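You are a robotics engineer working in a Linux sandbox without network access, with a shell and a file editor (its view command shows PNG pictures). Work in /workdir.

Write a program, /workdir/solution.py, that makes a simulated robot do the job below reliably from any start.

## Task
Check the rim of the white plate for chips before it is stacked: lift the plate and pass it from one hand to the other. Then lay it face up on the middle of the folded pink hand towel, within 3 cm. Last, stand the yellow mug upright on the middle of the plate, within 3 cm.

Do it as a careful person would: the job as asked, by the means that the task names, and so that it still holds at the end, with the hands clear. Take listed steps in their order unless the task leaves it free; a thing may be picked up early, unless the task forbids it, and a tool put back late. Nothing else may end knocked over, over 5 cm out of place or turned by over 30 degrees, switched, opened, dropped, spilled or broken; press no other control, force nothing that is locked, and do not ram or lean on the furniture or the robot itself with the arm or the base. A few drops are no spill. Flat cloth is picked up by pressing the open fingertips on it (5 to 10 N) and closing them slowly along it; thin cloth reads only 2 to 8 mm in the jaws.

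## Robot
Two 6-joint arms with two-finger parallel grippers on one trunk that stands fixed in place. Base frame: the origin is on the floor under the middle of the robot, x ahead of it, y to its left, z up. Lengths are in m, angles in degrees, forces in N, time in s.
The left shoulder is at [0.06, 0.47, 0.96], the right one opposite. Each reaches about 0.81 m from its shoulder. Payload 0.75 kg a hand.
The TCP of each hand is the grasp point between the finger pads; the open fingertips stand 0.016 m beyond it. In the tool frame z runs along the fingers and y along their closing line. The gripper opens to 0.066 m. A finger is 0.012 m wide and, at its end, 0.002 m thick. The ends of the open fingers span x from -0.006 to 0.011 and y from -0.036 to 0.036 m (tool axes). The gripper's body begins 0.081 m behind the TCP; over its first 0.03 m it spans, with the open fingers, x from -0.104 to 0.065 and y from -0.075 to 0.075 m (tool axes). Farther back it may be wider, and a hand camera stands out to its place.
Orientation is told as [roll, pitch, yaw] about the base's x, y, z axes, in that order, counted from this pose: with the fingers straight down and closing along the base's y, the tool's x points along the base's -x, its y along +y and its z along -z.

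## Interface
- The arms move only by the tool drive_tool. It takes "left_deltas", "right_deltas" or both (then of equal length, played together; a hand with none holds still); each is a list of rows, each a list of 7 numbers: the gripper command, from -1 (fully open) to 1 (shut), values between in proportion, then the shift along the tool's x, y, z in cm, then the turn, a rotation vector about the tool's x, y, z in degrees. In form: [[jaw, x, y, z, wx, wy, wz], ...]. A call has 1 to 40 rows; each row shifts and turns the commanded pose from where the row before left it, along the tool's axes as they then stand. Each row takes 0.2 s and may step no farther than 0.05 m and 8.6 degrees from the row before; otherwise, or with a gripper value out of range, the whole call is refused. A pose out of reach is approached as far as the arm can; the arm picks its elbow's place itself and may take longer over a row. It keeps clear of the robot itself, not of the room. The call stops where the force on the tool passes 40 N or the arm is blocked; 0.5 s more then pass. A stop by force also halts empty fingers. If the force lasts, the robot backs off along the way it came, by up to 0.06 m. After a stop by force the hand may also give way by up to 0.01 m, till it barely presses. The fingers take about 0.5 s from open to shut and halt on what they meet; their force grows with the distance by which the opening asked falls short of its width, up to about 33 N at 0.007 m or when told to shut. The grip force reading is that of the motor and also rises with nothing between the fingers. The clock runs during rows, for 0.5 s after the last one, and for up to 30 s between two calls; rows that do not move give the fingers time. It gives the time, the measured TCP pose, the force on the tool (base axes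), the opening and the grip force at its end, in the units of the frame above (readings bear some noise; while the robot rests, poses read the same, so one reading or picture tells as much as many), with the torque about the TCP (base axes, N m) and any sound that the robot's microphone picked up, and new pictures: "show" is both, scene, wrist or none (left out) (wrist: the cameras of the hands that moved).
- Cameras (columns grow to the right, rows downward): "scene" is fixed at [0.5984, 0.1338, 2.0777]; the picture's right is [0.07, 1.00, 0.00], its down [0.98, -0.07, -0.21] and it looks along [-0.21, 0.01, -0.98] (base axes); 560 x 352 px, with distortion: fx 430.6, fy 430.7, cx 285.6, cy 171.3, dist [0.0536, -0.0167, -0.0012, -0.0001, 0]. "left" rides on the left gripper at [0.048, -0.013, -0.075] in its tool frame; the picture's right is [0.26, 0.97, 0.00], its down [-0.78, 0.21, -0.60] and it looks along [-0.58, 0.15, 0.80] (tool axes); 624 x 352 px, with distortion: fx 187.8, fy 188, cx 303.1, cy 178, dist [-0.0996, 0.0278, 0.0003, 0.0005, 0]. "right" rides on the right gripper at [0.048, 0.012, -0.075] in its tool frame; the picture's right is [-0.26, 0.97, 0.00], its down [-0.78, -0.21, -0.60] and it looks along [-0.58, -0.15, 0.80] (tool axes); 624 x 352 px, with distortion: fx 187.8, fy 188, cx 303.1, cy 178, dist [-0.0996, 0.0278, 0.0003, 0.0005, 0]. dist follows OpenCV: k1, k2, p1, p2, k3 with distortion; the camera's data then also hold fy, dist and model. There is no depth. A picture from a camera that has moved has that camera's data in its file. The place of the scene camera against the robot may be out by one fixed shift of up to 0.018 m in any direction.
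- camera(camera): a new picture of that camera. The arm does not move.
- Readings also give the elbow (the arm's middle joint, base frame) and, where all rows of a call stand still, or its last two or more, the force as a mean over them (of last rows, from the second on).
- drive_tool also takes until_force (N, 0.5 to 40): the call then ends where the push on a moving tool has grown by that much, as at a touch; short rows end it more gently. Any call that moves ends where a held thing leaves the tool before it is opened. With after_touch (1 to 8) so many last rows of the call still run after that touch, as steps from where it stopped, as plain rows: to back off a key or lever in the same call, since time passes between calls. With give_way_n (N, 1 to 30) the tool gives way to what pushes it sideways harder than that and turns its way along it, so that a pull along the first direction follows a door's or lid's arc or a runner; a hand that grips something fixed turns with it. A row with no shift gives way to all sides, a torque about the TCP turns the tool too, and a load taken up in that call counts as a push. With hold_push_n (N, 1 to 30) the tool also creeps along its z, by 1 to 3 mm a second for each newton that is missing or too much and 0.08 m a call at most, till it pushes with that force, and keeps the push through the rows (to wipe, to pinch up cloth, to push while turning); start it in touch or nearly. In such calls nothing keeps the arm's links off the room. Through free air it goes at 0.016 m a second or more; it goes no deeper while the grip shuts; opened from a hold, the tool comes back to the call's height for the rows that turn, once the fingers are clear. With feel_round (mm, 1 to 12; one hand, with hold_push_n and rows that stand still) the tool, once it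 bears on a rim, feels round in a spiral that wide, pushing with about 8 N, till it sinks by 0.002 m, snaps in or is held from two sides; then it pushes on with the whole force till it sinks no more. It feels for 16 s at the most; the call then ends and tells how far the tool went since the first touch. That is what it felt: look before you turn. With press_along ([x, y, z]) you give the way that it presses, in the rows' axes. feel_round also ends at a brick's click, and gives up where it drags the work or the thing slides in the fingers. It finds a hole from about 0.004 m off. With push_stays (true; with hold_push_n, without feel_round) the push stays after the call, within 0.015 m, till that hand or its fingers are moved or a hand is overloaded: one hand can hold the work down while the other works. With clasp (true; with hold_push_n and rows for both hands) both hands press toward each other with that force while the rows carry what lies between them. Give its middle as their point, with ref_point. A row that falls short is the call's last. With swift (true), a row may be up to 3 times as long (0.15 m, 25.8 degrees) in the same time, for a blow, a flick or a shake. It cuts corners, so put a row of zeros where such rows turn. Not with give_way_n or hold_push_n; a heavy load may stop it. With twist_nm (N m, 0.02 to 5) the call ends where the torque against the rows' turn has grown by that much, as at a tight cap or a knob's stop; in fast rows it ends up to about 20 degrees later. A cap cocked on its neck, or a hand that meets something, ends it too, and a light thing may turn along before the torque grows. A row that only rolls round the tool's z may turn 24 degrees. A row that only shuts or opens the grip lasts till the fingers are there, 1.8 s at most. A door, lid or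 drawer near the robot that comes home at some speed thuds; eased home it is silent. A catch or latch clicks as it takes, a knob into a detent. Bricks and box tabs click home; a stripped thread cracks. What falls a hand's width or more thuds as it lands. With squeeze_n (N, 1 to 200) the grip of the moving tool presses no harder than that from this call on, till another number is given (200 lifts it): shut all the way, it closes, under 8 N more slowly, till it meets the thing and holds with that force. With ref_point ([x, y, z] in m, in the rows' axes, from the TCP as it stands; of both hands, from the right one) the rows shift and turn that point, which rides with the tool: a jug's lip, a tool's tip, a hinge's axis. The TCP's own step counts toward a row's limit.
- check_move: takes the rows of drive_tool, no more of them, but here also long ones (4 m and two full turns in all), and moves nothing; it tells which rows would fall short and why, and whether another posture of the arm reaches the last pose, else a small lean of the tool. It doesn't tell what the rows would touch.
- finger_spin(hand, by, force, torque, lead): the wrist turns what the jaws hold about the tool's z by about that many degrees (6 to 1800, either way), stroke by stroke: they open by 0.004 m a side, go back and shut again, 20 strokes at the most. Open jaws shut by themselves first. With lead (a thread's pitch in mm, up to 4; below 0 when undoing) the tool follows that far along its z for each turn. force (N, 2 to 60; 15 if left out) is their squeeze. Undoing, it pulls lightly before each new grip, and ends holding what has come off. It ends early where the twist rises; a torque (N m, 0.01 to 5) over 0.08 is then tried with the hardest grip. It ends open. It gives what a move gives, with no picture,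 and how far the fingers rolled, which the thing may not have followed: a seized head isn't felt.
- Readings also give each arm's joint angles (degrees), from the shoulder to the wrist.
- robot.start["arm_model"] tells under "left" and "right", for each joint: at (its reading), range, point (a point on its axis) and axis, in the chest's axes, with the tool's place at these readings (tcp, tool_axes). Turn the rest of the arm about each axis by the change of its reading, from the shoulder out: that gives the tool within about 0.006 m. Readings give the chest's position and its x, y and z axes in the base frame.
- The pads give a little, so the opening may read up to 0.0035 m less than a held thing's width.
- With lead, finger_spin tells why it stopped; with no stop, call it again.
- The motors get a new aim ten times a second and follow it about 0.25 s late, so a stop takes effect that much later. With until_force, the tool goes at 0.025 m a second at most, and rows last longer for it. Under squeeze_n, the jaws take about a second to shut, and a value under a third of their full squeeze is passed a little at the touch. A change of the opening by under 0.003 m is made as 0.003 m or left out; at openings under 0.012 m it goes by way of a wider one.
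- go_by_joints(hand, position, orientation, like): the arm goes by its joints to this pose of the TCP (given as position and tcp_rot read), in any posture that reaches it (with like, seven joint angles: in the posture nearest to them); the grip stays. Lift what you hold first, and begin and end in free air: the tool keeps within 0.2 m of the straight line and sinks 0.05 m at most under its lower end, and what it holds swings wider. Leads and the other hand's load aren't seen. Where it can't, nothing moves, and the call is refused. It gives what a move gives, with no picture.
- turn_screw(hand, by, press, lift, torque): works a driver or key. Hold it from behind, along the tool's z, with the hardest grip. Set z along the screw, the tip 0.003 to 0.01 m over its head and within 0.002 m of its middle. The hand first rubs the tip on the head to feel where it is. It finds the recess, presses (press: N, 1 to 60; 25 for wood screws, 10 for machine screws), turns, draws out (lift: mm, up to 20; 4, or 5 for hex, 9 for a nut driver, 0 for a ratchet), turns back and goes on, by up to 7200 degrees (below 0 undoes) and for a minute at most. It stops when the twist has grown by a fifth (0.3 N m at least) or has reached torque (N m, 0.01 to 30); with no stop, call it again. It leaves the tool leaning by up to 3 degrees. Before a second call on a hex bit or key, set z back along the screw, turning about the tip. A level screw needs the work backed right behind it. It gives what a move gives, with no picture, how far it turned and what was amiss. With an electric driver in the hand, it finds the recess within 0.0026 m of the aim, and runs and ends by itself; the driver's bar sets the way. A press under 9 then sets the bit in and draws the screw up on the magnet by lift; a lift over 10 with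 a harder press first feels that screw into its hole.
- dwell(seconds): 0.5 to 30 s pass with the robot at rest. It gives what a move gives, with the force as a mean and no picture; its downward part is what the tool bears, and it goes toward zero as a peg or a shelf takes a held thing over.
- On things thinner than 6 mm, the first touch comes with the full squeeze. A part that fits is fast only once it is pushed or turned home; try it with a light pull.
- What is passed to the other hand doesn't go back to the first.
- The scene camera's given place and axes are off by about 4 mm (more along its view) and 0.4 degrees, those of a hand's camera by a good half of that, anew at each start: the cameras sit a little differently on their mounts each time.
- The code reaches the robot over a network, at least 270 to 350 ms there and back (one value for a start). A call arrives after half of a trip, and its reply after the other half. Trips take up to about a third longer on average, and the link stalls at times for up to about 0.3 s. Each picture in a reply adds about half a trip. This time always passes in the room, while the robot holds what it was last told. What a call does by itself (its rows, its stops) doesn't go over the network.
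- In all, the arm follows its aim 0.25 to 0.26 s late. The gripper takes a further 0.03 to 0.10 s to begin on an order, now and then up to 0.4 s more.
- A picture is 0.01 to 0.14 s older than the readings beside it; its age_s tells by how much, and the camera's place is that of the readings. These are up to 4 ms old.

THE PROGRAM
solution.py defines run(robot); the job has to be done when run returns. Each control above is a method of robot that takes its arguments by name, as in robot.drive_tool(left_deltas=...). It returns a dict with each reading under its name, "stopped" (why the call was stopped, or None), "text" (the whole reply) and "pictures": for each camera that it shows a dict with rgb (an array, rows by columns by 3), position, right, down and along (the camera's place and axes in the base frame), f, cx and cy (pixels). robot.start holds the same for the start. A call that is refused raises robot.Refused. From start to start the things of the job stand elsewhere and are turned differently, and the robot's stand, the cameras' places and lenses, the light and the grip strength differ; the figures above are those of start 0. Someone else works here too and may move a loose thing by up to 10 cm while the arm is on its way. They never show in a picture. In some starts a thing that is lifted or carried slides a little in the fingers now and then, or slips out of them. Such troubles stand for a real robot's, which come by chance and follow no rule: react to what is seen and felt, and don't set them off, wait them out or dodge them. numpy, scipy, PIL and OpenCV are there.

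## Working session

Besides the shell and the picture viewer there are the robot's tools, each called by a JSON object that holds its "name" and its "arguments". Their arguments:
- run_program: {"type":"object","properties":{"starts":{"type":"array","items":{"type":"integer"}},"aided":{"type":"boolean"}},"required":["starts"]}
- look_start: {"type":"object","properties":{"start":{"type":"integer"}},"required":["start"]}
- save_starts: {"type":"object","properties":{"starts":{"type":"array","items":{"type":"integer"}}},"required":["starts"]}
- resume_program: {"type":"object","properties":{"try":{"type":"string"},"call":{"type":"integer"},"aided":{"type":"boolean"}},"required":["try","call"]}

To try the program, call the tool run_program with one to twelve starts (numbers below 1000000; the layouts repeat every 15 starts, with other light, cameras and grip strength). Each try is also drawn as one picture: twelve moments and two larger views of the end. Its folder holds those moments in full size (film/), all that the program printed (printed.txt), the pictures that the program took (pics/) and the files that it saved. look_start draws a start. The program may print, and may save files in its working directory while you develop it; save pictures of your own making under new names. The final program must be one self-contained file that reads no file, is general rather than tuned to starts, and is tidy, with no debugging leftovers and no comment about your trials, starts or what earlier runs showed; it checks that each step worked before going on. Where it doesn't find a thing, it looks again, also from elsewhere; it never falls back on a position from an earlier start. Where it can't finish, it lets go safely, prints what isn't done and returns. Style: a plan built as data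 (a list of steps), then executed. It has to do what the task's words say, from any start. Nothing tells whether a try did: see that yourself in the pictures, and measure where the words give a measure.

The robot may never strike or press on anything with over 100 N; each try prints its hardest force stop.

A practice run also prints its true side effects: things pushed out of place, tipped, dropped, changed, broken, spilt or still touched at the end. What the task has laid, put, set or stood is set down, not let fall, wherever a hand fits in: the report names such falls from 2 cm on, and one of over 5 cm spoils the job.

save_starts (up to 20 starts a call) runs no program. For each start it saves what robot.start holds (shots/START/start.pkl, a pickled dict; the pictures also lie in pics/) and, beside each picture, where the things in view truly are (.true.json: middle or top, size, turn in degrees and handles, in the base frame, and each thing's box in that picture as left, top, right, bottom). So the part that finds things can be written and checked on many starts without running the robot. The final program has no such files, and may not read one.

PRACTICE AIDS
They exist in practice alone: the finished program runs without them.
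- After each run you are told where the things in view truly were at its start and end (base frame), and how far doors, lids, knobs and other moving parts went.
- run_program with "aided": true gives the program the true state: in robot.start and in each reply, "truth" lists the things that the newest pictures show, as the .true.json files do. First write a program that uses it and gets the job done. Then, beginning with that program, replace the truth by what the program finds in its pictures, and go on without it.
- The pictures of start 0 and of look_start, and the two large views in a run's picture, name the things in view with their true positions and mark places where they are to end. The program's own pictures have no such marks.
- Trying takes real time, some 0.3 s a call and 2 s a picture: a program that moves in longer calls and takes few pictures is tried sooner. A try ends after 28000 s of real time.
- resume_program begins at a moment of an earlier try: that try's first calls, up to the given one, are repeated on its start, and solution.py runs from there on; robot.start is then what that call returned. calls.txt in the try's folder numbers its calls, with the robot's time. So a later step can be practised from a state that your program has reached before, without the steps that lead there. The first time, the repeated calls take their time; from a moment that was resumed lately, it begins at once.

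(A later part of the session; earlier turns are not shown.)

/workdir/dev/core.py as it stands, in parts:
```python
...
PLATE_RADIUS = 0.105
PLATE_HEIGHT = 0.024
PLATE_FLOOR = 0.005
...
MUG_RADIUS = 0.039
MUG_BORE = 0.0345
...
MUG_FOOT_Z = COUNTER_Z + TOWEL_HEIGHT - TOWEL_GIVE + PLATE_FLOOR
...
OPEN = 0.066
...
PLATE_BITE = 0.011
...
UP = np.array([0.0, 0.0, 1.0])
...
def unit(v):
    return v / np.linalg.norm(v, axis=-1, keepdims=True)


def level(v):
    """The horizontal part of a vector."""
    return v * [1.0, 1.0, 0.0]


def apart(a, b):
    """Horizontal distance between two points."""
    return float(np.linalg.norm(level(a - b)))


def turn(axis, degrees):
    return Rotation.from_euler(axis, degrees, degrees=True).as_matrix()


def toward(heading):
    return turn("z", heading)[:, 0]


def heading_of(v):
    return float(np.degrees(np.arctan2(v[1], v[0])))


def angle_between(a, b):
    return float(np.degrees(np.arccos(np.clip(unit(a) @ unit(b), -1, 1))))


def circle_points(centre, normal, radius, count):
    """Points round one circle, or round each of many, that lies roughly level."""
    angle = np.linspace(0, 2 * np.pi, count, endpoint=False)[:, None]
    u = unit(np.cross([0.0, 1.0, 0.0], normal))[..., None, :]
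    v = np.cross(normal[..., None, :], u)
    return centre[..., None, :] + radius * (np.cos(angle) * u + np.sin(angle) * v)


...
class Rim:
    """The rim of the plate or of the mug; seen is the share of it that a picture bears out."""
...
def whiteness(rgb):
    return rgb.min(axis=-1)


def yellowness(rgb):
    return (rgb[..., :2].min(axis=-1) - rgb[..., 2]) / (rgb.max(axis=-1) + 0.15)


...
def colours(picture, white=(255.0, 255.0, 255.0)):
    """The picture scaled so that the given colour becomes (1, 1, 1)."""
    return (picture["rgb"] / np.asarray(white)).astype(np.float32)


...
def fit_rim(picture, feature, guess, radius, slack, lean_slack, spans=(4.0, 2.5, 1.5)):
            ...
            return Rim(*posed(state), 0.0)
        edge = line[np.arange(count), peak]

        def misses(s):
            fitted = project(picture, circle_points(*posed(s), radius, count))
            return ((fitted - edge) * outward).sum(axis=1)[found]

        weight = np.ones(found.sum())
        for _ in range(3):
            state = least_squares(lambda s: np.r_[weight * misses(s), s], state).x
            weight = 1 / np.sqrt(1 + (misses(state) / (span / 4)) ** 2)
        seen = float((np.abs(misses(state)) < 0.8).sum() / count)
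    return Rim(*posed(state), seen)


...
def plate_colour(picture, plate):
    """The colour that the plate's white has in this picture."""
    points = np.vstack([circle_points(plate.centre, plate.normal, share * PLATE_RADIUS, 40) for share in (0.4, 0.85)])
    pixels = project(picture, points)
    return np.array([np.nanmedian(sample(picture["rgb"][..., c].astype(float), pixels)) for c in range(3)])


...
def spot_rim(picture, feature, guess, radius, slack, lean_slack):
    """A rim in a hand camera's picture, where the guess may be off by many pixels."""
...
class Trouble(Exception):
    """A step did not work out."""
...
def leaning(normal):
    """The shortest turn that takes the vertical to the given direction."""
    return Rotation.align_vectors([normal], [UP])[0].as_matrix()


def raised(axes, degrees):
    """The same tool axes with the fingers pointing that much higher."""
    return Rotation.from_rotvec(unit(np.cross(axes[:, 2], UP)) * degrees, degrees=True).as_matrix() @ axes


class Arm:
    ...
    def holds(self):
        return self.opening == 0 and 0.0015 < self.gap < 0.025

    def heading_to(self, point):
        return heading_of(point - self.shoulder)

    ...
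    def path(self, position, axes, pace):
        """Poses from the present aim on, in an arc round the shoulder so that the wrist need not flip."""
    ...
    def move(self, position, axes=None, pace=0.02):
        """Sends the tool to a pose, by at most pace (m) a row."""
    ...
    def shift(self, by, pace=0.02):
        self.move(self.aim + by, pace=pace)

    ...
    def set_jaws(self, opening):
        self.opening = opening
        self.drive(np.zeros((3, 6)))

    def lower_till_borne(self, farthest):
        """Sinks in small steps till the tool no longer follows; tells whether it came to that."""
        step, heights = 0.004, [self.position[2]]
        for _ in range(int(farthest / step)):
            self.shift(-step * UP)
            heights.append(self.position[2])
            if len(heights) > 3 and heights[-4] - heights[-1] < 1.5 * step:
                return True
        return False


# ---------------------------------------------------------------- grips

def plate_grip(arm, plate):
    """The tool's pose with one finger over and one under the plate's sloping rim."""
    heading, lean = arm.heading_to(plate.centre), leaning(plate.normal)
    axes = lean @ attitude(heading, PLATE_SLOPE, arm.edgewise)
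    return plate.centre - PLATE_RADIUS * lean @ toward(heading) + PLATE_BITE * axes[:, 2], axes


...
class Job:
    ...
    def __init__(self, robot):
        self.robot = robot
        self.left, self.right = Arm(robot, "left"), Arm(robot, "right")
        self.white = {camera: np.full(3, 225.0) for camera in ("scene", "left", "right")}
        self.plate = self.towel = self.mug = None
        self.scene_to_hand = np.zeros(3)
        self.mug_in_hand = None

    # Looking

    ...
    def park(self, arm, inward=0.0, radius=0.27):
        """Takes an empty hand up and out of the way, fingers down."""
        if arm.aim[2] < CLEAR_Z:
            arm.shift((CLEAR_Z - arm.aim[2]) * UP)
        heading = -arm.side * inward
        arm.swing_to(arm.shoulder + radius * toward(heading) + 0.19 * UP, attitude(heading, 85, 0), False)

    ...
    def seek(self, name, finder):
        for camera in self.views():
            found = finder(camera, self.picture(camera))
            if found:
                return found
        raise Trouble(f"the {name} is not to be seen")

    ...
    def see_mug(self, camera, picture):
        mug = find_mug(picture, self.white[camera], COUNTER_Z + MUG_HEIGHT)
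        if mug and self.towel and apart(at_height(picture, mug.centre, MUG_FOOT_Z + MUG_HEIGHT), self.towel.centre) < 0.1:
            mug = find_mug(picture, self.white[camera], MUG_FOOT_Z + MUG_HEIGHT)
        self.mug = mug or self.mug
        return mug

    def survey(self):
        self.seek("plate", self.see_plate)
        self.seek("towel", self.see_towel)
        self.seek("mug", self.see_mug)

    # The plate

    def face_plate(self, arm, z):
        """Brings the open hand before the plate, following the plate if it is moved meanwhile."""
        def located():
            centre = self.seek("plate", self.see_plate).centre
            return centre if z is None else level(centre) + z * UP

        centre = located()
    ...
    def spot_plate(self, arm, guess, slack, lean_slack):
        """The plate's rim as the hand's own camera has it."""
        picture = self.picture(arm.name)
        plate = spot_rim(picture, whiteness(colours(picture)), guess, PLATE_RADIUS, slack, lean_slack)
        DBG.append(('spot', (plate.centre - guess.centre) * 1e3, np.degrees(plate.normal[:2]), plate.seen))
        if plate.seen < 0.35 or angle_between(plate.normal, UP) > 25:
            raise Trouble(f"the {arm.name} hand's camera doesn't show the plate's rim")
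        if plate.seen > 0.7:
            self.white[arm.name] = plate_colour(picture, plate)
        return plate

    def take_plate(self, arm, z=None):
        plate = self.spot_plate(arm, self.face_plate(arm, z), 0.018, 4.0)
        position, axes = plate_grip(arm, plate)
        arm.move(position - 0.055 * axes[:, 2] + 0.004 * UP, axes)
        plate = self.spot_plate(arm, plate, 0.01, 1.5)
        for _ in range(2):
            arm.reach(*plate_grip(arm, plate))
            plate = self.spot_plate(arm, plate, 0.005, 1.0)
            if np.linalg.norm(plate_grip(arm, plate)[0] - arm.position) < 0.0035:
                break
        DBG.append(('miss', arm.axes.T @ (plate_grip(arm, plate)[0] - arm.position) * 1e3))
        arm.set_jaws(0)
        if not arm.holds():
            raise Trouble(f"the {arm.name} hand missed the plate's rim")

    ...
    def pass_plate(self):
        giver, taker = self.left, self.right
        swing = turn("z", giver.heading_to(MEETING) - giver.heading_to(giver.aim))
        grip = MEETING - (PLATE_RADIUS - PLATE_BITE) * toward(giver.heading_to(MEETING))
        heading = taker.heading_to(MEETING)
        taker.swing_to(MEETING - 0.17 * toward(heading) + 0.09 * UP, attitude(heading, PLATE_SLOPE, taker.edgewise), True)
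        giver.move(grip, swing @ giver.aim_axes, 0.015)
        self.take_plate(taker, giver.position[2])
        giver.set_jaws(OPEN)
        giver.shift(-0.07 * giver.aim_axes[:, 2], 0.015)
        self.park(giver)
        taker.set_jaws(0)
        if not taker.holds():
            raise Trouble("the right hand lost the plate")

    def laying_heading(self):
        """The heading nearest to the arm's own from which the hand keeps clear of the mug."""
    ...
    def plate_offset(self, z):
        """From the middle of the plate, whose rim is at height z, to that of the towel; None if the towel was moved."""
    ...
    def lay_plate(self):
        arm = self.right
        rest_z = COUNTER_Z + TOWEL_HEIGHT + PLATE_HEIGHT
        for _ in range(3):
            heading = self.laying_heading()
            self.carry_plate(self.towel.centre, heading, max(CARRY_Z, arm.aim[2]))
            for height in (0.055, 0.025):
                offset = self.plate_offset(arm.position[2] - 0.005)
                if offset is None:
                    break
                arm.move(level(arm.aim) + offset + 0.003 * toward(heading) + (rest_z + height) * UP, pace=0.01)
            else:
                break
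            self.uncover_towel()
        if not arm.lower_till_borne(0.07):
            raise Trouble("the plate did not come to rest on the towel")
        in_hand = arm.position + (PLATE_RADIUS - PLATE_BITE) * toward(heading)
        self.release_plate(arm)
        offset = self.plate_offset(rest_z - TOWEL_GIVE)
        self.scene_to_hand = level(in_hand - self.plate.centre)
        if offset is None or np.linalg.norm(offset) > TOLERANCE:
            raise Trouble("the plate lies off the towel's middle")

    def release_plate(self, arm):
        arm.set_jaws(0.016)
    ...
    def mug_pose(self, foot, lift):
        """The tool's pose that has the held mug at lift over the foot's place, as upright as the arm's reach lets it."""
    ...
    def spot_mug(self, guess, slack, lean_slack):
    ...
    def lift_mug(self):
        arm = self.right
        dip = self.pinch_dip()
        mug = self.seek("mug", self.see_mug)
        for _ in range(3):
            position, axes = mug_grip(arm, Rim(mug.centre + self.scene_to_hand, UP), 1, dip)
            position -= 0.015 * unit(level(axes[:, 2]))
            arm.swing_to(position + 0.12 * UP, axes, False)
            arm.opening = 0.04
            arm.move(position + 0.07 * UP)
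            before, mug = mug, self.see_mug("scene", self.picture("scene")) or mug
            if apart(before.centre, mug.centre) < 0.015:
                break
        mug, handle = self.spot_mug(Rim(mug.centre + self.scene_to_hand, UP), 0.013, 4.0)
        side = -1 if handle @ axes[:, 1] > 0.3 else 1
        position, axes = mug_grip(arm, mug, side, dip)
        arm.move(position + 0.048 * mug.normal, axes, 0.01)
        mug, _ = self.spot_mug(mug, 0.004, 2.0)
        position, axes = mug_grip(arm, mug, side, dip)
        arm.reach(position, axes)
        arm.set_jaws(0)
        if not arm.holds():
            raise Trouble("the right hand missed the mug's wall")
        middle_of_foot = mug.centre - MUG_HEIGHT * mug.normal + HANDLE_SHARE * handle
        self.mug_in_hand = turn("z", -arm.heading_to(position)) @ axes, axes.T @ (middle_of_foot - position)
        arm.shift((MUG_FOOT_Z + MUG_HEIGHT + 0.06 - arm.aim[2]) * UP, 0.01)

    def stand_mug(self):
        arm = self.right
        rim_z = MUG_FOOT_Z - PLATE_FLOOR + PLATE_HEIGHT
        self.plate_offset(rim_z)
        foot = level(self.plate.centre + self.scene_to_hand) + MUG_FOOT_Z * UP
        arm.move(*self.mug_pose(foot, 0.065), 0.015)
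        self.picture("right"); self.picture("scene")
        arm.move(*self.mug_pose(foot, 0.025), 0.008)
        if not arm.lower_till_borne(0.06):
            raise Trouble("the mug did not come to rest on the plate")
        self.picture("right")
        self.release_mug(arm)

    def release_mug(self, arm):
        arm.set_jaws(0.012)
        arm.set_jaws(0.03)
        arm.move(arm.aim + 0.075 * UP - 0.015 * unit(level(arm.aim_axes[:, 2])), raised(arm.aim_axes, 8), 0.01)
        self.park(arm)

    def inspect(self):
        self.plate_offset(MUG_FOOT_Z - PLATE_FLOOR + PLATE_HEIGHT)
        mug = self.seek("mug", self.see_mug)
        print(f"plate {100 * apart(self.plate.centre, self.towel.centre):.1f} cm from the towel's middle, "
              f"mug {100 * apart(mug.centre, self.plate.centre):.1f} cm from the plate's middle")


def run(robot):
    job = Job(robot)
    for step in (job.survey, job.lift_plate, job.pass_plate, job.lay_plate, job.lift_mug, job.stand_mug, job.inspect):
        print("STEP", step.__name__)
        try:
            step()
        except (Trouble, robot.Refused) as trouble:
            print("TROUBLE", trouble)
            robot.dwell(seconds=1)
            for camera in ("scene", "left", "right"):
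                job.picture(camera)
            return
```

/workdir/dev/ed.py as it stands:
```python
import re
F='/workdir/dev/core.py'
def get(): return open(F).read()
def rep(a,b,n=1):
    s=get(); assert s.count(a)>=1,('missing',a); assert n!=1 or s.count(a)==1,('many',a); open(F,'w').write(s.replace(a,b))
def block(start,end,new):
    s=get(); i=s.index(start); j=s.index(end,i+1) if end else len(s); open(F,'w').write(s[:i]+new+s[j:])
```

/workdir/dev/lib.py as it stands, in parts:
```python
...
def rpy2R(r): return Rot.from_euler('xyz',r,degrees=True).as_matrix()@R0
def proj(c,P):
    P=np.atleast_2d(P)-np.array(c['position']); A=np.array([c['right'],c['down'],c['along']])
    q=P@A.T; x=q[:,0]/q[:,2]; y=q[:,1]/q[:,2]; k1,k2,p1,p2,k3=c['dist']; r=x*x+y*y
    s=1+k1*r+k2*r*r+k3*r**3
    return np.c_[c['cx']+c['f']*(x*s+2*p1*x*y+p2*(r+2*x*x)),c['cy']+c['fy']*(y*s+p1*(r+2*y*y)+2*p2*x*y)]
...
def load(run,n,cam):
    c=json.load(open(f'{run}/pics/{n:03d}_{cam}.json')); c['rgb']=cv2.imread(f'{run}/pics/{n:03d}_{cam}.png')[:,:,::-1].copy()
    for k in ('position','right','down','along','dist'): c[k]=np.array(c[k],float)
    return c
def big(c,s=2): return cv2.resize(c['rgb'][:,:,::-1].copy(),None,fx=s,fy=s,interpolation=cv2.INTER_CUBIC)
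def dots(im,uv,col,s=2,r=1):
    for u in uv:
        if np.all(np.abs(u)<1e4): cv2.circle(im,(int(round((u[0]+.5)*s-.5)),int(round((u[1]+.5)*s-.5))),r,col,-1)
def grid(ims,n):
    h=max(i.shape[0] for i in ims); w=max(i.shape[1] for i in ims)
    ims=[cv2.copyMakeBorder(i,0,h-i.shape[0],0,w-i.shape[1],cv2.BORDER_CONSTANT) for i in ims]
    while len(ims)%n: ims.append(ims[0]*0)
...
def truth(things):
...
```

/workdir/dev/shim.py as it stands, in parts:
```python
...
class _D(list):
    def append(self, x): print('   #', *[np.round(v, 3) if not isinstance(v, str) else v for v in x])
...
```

View /tmp/a.png

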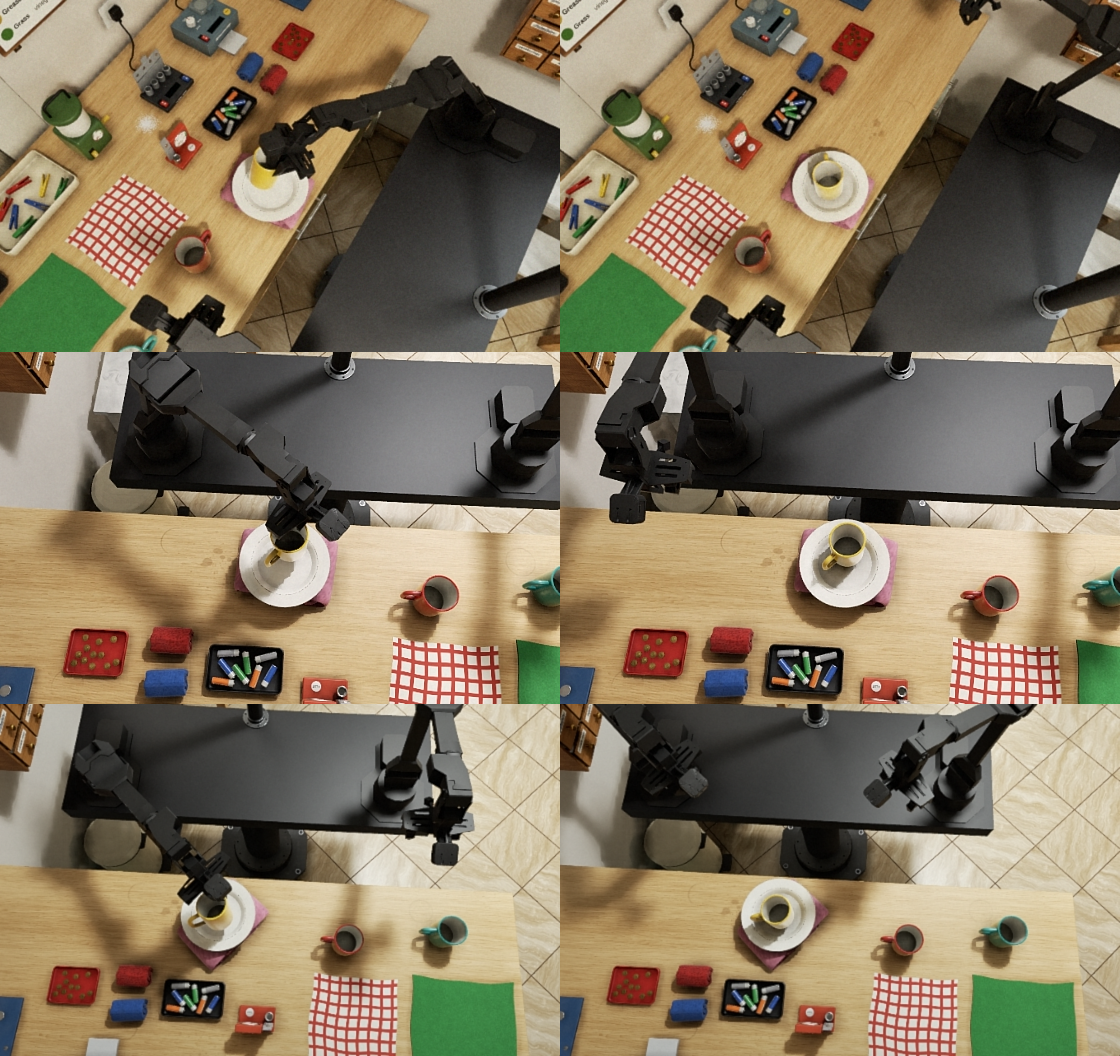

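```bash
cd /workdir/dev; cat > t5.py <<'EOF'
import sys; sys.path.insert(0,'/workdir/dev')
from lib import *
import core; from core import *
core.DBG=[]
np.set_printoptions(precision=1,suppress=True,linewidth=200)
ims=[]
for run in ['008_start3','008_start4','008_start9']:
    L=pickle.load(open(f'/workdir/runs/{run}/log.pkl','rb'))
    P=[(n,r) for n,name,kw,r in L if name=='camera' and kw['camera']=='right' and n<96]
    for n,r in P[-2:]:
        c=r['pictures']['right']; T=truth(r['truth']); last=L[n-2][3]
        R=rpy2R(last['right_tcp_rot']); p=np.array(last['right_position']); h=heading_of(p-[.06,-.47,0]); Z=turn('z',-h)
        plate=spot_rim(c,whiteness(colours(c)),Rim(T['plate'],UP),PLATE_RADIUS,.015,3)
        rgb=colours(c,plate_colour(c,plate)*0+200)
        nrm=raised(np.c_[UP,UP,toward(h)],T['mtilt'])[:,0]
        g=Rim(p-.0367*R[:,1]+.014*nrm,nrm)
        mug=spot_rim(c,-yellowness(rgb),g,MUG_BORE,.004,5)
        mid=mug.centre-.0475*mug.normal; d=leaning(plate.normal).T@(mid-plate.centre)
        print(run,n,'plate err',Z@(plate.centre-T['plate'])*1e3,'n',np.degrees(Z@plate.normal)[:2],round(plate.seen,2),'| mug-guess',Z@(mug.centre-g.centre)*1e3,round(mug.seen,2),'tilt',round(angle_between(mug.normal,plate.normal),1),T['mtilt'],'| off',Z@d*1e3,'true',Z@(T['mug']-.047*UP-T['plate'])*1e3)
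        im=big(c,1); dots(im,proj(c,circle_points(plate.centre,plate.normal,PLATE_RADIUS,90)),(255,0,0),1); dots(im,proj(c,circle_points(mug.centre,mug.normal,MUG_BORE,60)),(0,0,255),1);dots(im,proj(c,circle_points(mug.centre-.095*mug.normal,mug.normal,MUG_RADIUS,40)),(0,160,0),1); ims.append(im)
cv2.imwrite('/tmp/a.png',grid(ims,2))
EOF
python t5.py
```

```text
008_start3 80 plate err [-0.1  6.1 -7.3] n [-0.5 -1.5] 0.28 | mug-guess [-1.2  1.1 -6. ] 0.44 tilt 17.6 17 | off [  0.6 -14.8  89.8] true [  3.5 -11.9  80. ]
008_start3 89 plate err [ 16.5  12.5 -27.6] n [-1.1 -4.1] 0.24 | mug-guess [-2.9  1.3 -4.4] 0.49 tilt 11.2 11 | off [-11.9 -14.4  61. ] true [ 7.1 -6.3 31. ]
008_start4 76 plate err [10.9 -1.5  0.4] n [-1.1  1.8] 0.37 | mug-guess [-2.3  3.4  0.5] 0.48 tilt 3.7 2 | off [-16.3  33.5  82.7] true [-8.7 28.7 74. ]
008_start4 93 plate err [11.3  1.6 -1.5] n [2.6 2.2] 0.27 | mug-guess [7.6 4.4 2.2] 0.4 tilt 15.9 0 | off [-6.  44.5 25.9] true [-7.1 28.5 29. ]
008_start9 75 plate err [ 7.7  1.1 -5.1] n [ 0.7 -1.3] 0.34 | mug-guess [0.9 0.1 0. ] 0.43 tilt 12.6 10 | off [ 5.2  2.6 89.1] true [12.5 -1.2 84. ]
008_start9 86 plate err [16.4  1.9 -7. ] n [ 5.6 -0.4] 0.23 | mug-guess [-0.6  0.9  2.5] 0.43 tilt 12.8 7 | off [-2.1  3.3 38.7] true [16.9  2.8 32. ]
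```

View /tmp/a.png

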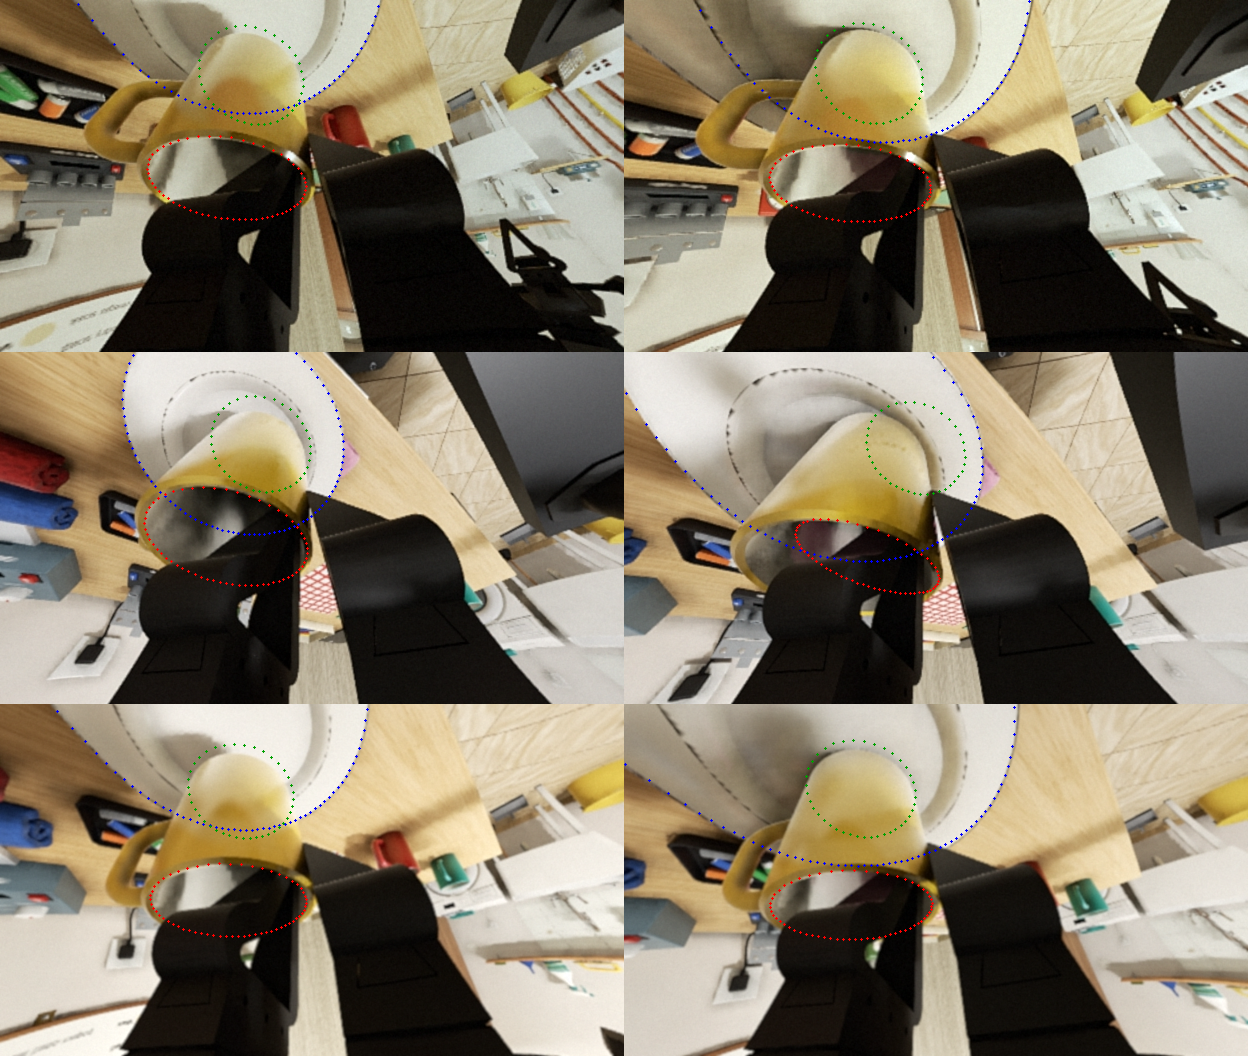

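```bash
cd /workdir/dev; cat > /tmp/e2.py <<'EOF'
import sys; sys.path.insert(0,'/workdir/dev')
from ed import *
block("    def lower_till_borne", "# ---------------------------------------------------------------- grips", '''    def lower_till_borne(self, farthest):
        """Sinks in small steps till the tool falls behind its aim; tells whether it came to that."""
        step, lags = 0.004, [self.position[2] - self.aim[2]]
        for _ in range(int(farthest / step)):
            self.shift(-step * UP)
            lags.append(self.position[2] - self.aim[2])
            if lags[-1] - min(lags[-7:]) > 0.006:
                return True
        return False


''')
rep('''        for _ in range(3):
            if np.linalg.norm(position - self.position) < 0.002:''','''        for _ in range(2):
            if np.linalg.norm(position - self.position) < 0.0025:''')
rep('''            if np.linalg.norm(plate_grip(arm, plate)[0] - arm.position) < 0.0035:''',
    '''            if all(np.abs(arm.axes.T @ (plate_grip(arm, plate)[0] - arm.position)) < (0.008, 0.007, 0.0035)):''')
rep('''        self.mug_in_hand = None
''','''        self.mug_in_hand = None
        self.passed = self.plate_laid = self.mug_stood = False
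''')
rep('''        giver.set_jaws(OPEN)
        giver.shift(-0.07 * giver.aim_axes[:, 2], 0.015)
        self.park(giver)
        taker.set_jaws(0)
        if not taker.holds():
            raise Trouble("the right hand lost the plate")
''','''        giver.set_jaws(OPEN)
        self.passed = True
        giver.shift(-0.07 * giver.aim_axes[:, 2], 0.015)
        self.park(giver)
        taker.set_jaws(0)
        if not taker.holds():
            raise Trouble("the right hand lost the plate")
''')
rep('''        in_hand = arm.position + (PLATE_RADIUS - PLATE_BITE) * toward(heading)
''','')
rep('''        self.scene_to_hand = level(in_hand - self.plate.centre)
''','')
rep('''            raise Trouble("the plate lies off the towel's middle")
''','''            raise Trouble("the plate lies off the towel's middle")
        self.plate_laid = True
''')
rep("offset + 0.003 * toward(heading)","offset + 0.005 * toward(heading)")
rep('''        mug, handle = self.spot_mug(Rim(mug.centre + self.scene_to_hand, UP), 0.013, 4.0)
''','''        in_scene = mug.centre
        mug, handle = self.spot_mug(Rim(in_scene + self.scene_to_hand, UP), 0.015, 4.0)
        self.scene_to_hand = level(mug.centre - in_scene)
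''')
block("    def stand_mug", "def run(robot)", '''    def stand_mug(self):
        arm = self.right
        depth = PLATE_HEIGHT - PLATE_FLOOR
        self.plate_offset(MUG_FOOT_Z + depth)
        plate = Rim(self.plate.centre + self.scene_to_hand, UP)
        arm.move(*self.mug_pose(plate.centre - depth * UP - 0.055 * toward(arm.heading_to(plate.centre)), 0.075), 0.015)
        plate = self.spot_plate(arm, plate, 0.012, 2.5)
        foot = level(plate.centre - depth * plate.normal) + MUG_FOOT_Z * UP
        arm.move(*self.mug_pose(foot, 0.06), 0.01)
        position, axes = self.mug_pose(foot, 0.03)
        arm.move(position, axes, 0.008)
        arm.shift(level(position - arm.position) - 0.008 * UP, 0.005)
        if not arm.lower_till_borne(0.06):
            raise Trouble("the mug did not come to rest on the plate")
        self.release_mug(arm)
        self.inspect()

    def release_mug(self, arm):
        arm.set_jaws(0.012)
        arm.set_jaws(0.03)
        back = -unit(level(arm.aim_axes[:, 2]))
        arm.move(arm.aim + 0.075 * UP + 0.015 * back, raised(arm.aim_axes, 8), 0.01)
        arm.shift(0.06 * UP + 0.07 * back, 0.015)
        self.park(arm)

    def inspect(self):
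        self.plate_offset(MUG_FOOT_Z - PLATE_FLOOR + PLATE_HEIGHT)
        mug = self.see_mug("scene", self.picture("scene"))
        self.mug_stood = True
        if mug:
            print(f"plate {100 * apart(self.plate.centre, self.towel.centre):.1f} cm from the towel's middle, "
              f"mug {100 * apart(mug.centre, self.plate.centre):.1f} cm from the plate's middle")


''')
rep("job.stand_mug, job.inspect)","job.stand_mug)")
rep("if plate.seen < 0.35 or","if plate.seen < 0.28 or")
block("    def survey(self):","    # The plate",'''    def survey(self):
        picture = self.picture("scene")
        for name, finder in (("plate", self.see_plate), ("towel", self.see_towel), ("mug", self.see_mug)):
            if not finder("scene", picture):
                self.seek(name, finder)

''')
EOF
python /tmp/e2.py
cat > shim.py <<'EOF'


# ---- development logging
import pickle as _pickle
np.set_printoptions(precision=3, suppress=True, linewidth=200)
_LINES = []
_print = print
def _say(*a): _LINES.append(' '.join(map(str, a)))
def print(*a):
    _say(*a)
    if not str(a[0]).startswith('STEP'): _print(*a)
class _D(list):
    def append(self, x): _say('   #', *[np.round(v, 3) if not isinstance(v, str) else v for v in x])
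DBG = _D()
class _Proxy:
    def __init__(s, robot): s._r, s.start, s.Refused, s.log, s.n = robot, robot.start, robot.Refused, [], 0
    def __getattr__(s, name):
        def call(**kw):
            r = getattr(s._r, name)(**kw); s.n += 1
            s.log.append((s.n, name, kw, r))
            heard = [f'{k}:{v}' for k, v in r.items() if 'sound' in k or 'heard' in k or 'micro' in k]
            if name == 'camera':
                _say(s.n, 'cam', kw['camera'], *[f"{t['name'][0].upper()}{t['centre']}y{t.get('yaw')}t{t.get('tilt')}".replace(' ', '') for t in r.get('truth', []) if t['name'] in ('plate', 'folded hand towel') or (t['name'] == 'mug' and t['centre'][1] < 0.16)], *heard)
            else:
                n = kw.get('hand') or ('left' if 'left_deltas' in kw else 'right')
                if n + '_position' in r:
                    _say(s.n, name[:2], n[0], r['t'], *[str(v).replace(' ', '') for v in (r[n + '_position'], r[n + '_tcp_rot'], np.round(r[n + '_force']).astype(int).tolist(), r[n + '_finger_gap'], r[n + '_gripper_force'], np.round(r[n + '_joint angles']).astype(int)[[1, 3, 4, 5, 6]].tolist())], r['stopped'] or '', *heard)
            return r
        return call
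_run = run
def run(robot):
    p = _Proxy(robot)
    try: _run(p)
    finally:
        _pickle.dump(p.log, open('log.pkl', 'wb')); open('trace.txt', 'w').write('\n'.join(_LINES) + '\n')
EOF
cat core.py shim.py > ../solution.py && python -c "import sys; sys.path.insert(0,'..'); import solution"
```

```text
(no output)
```

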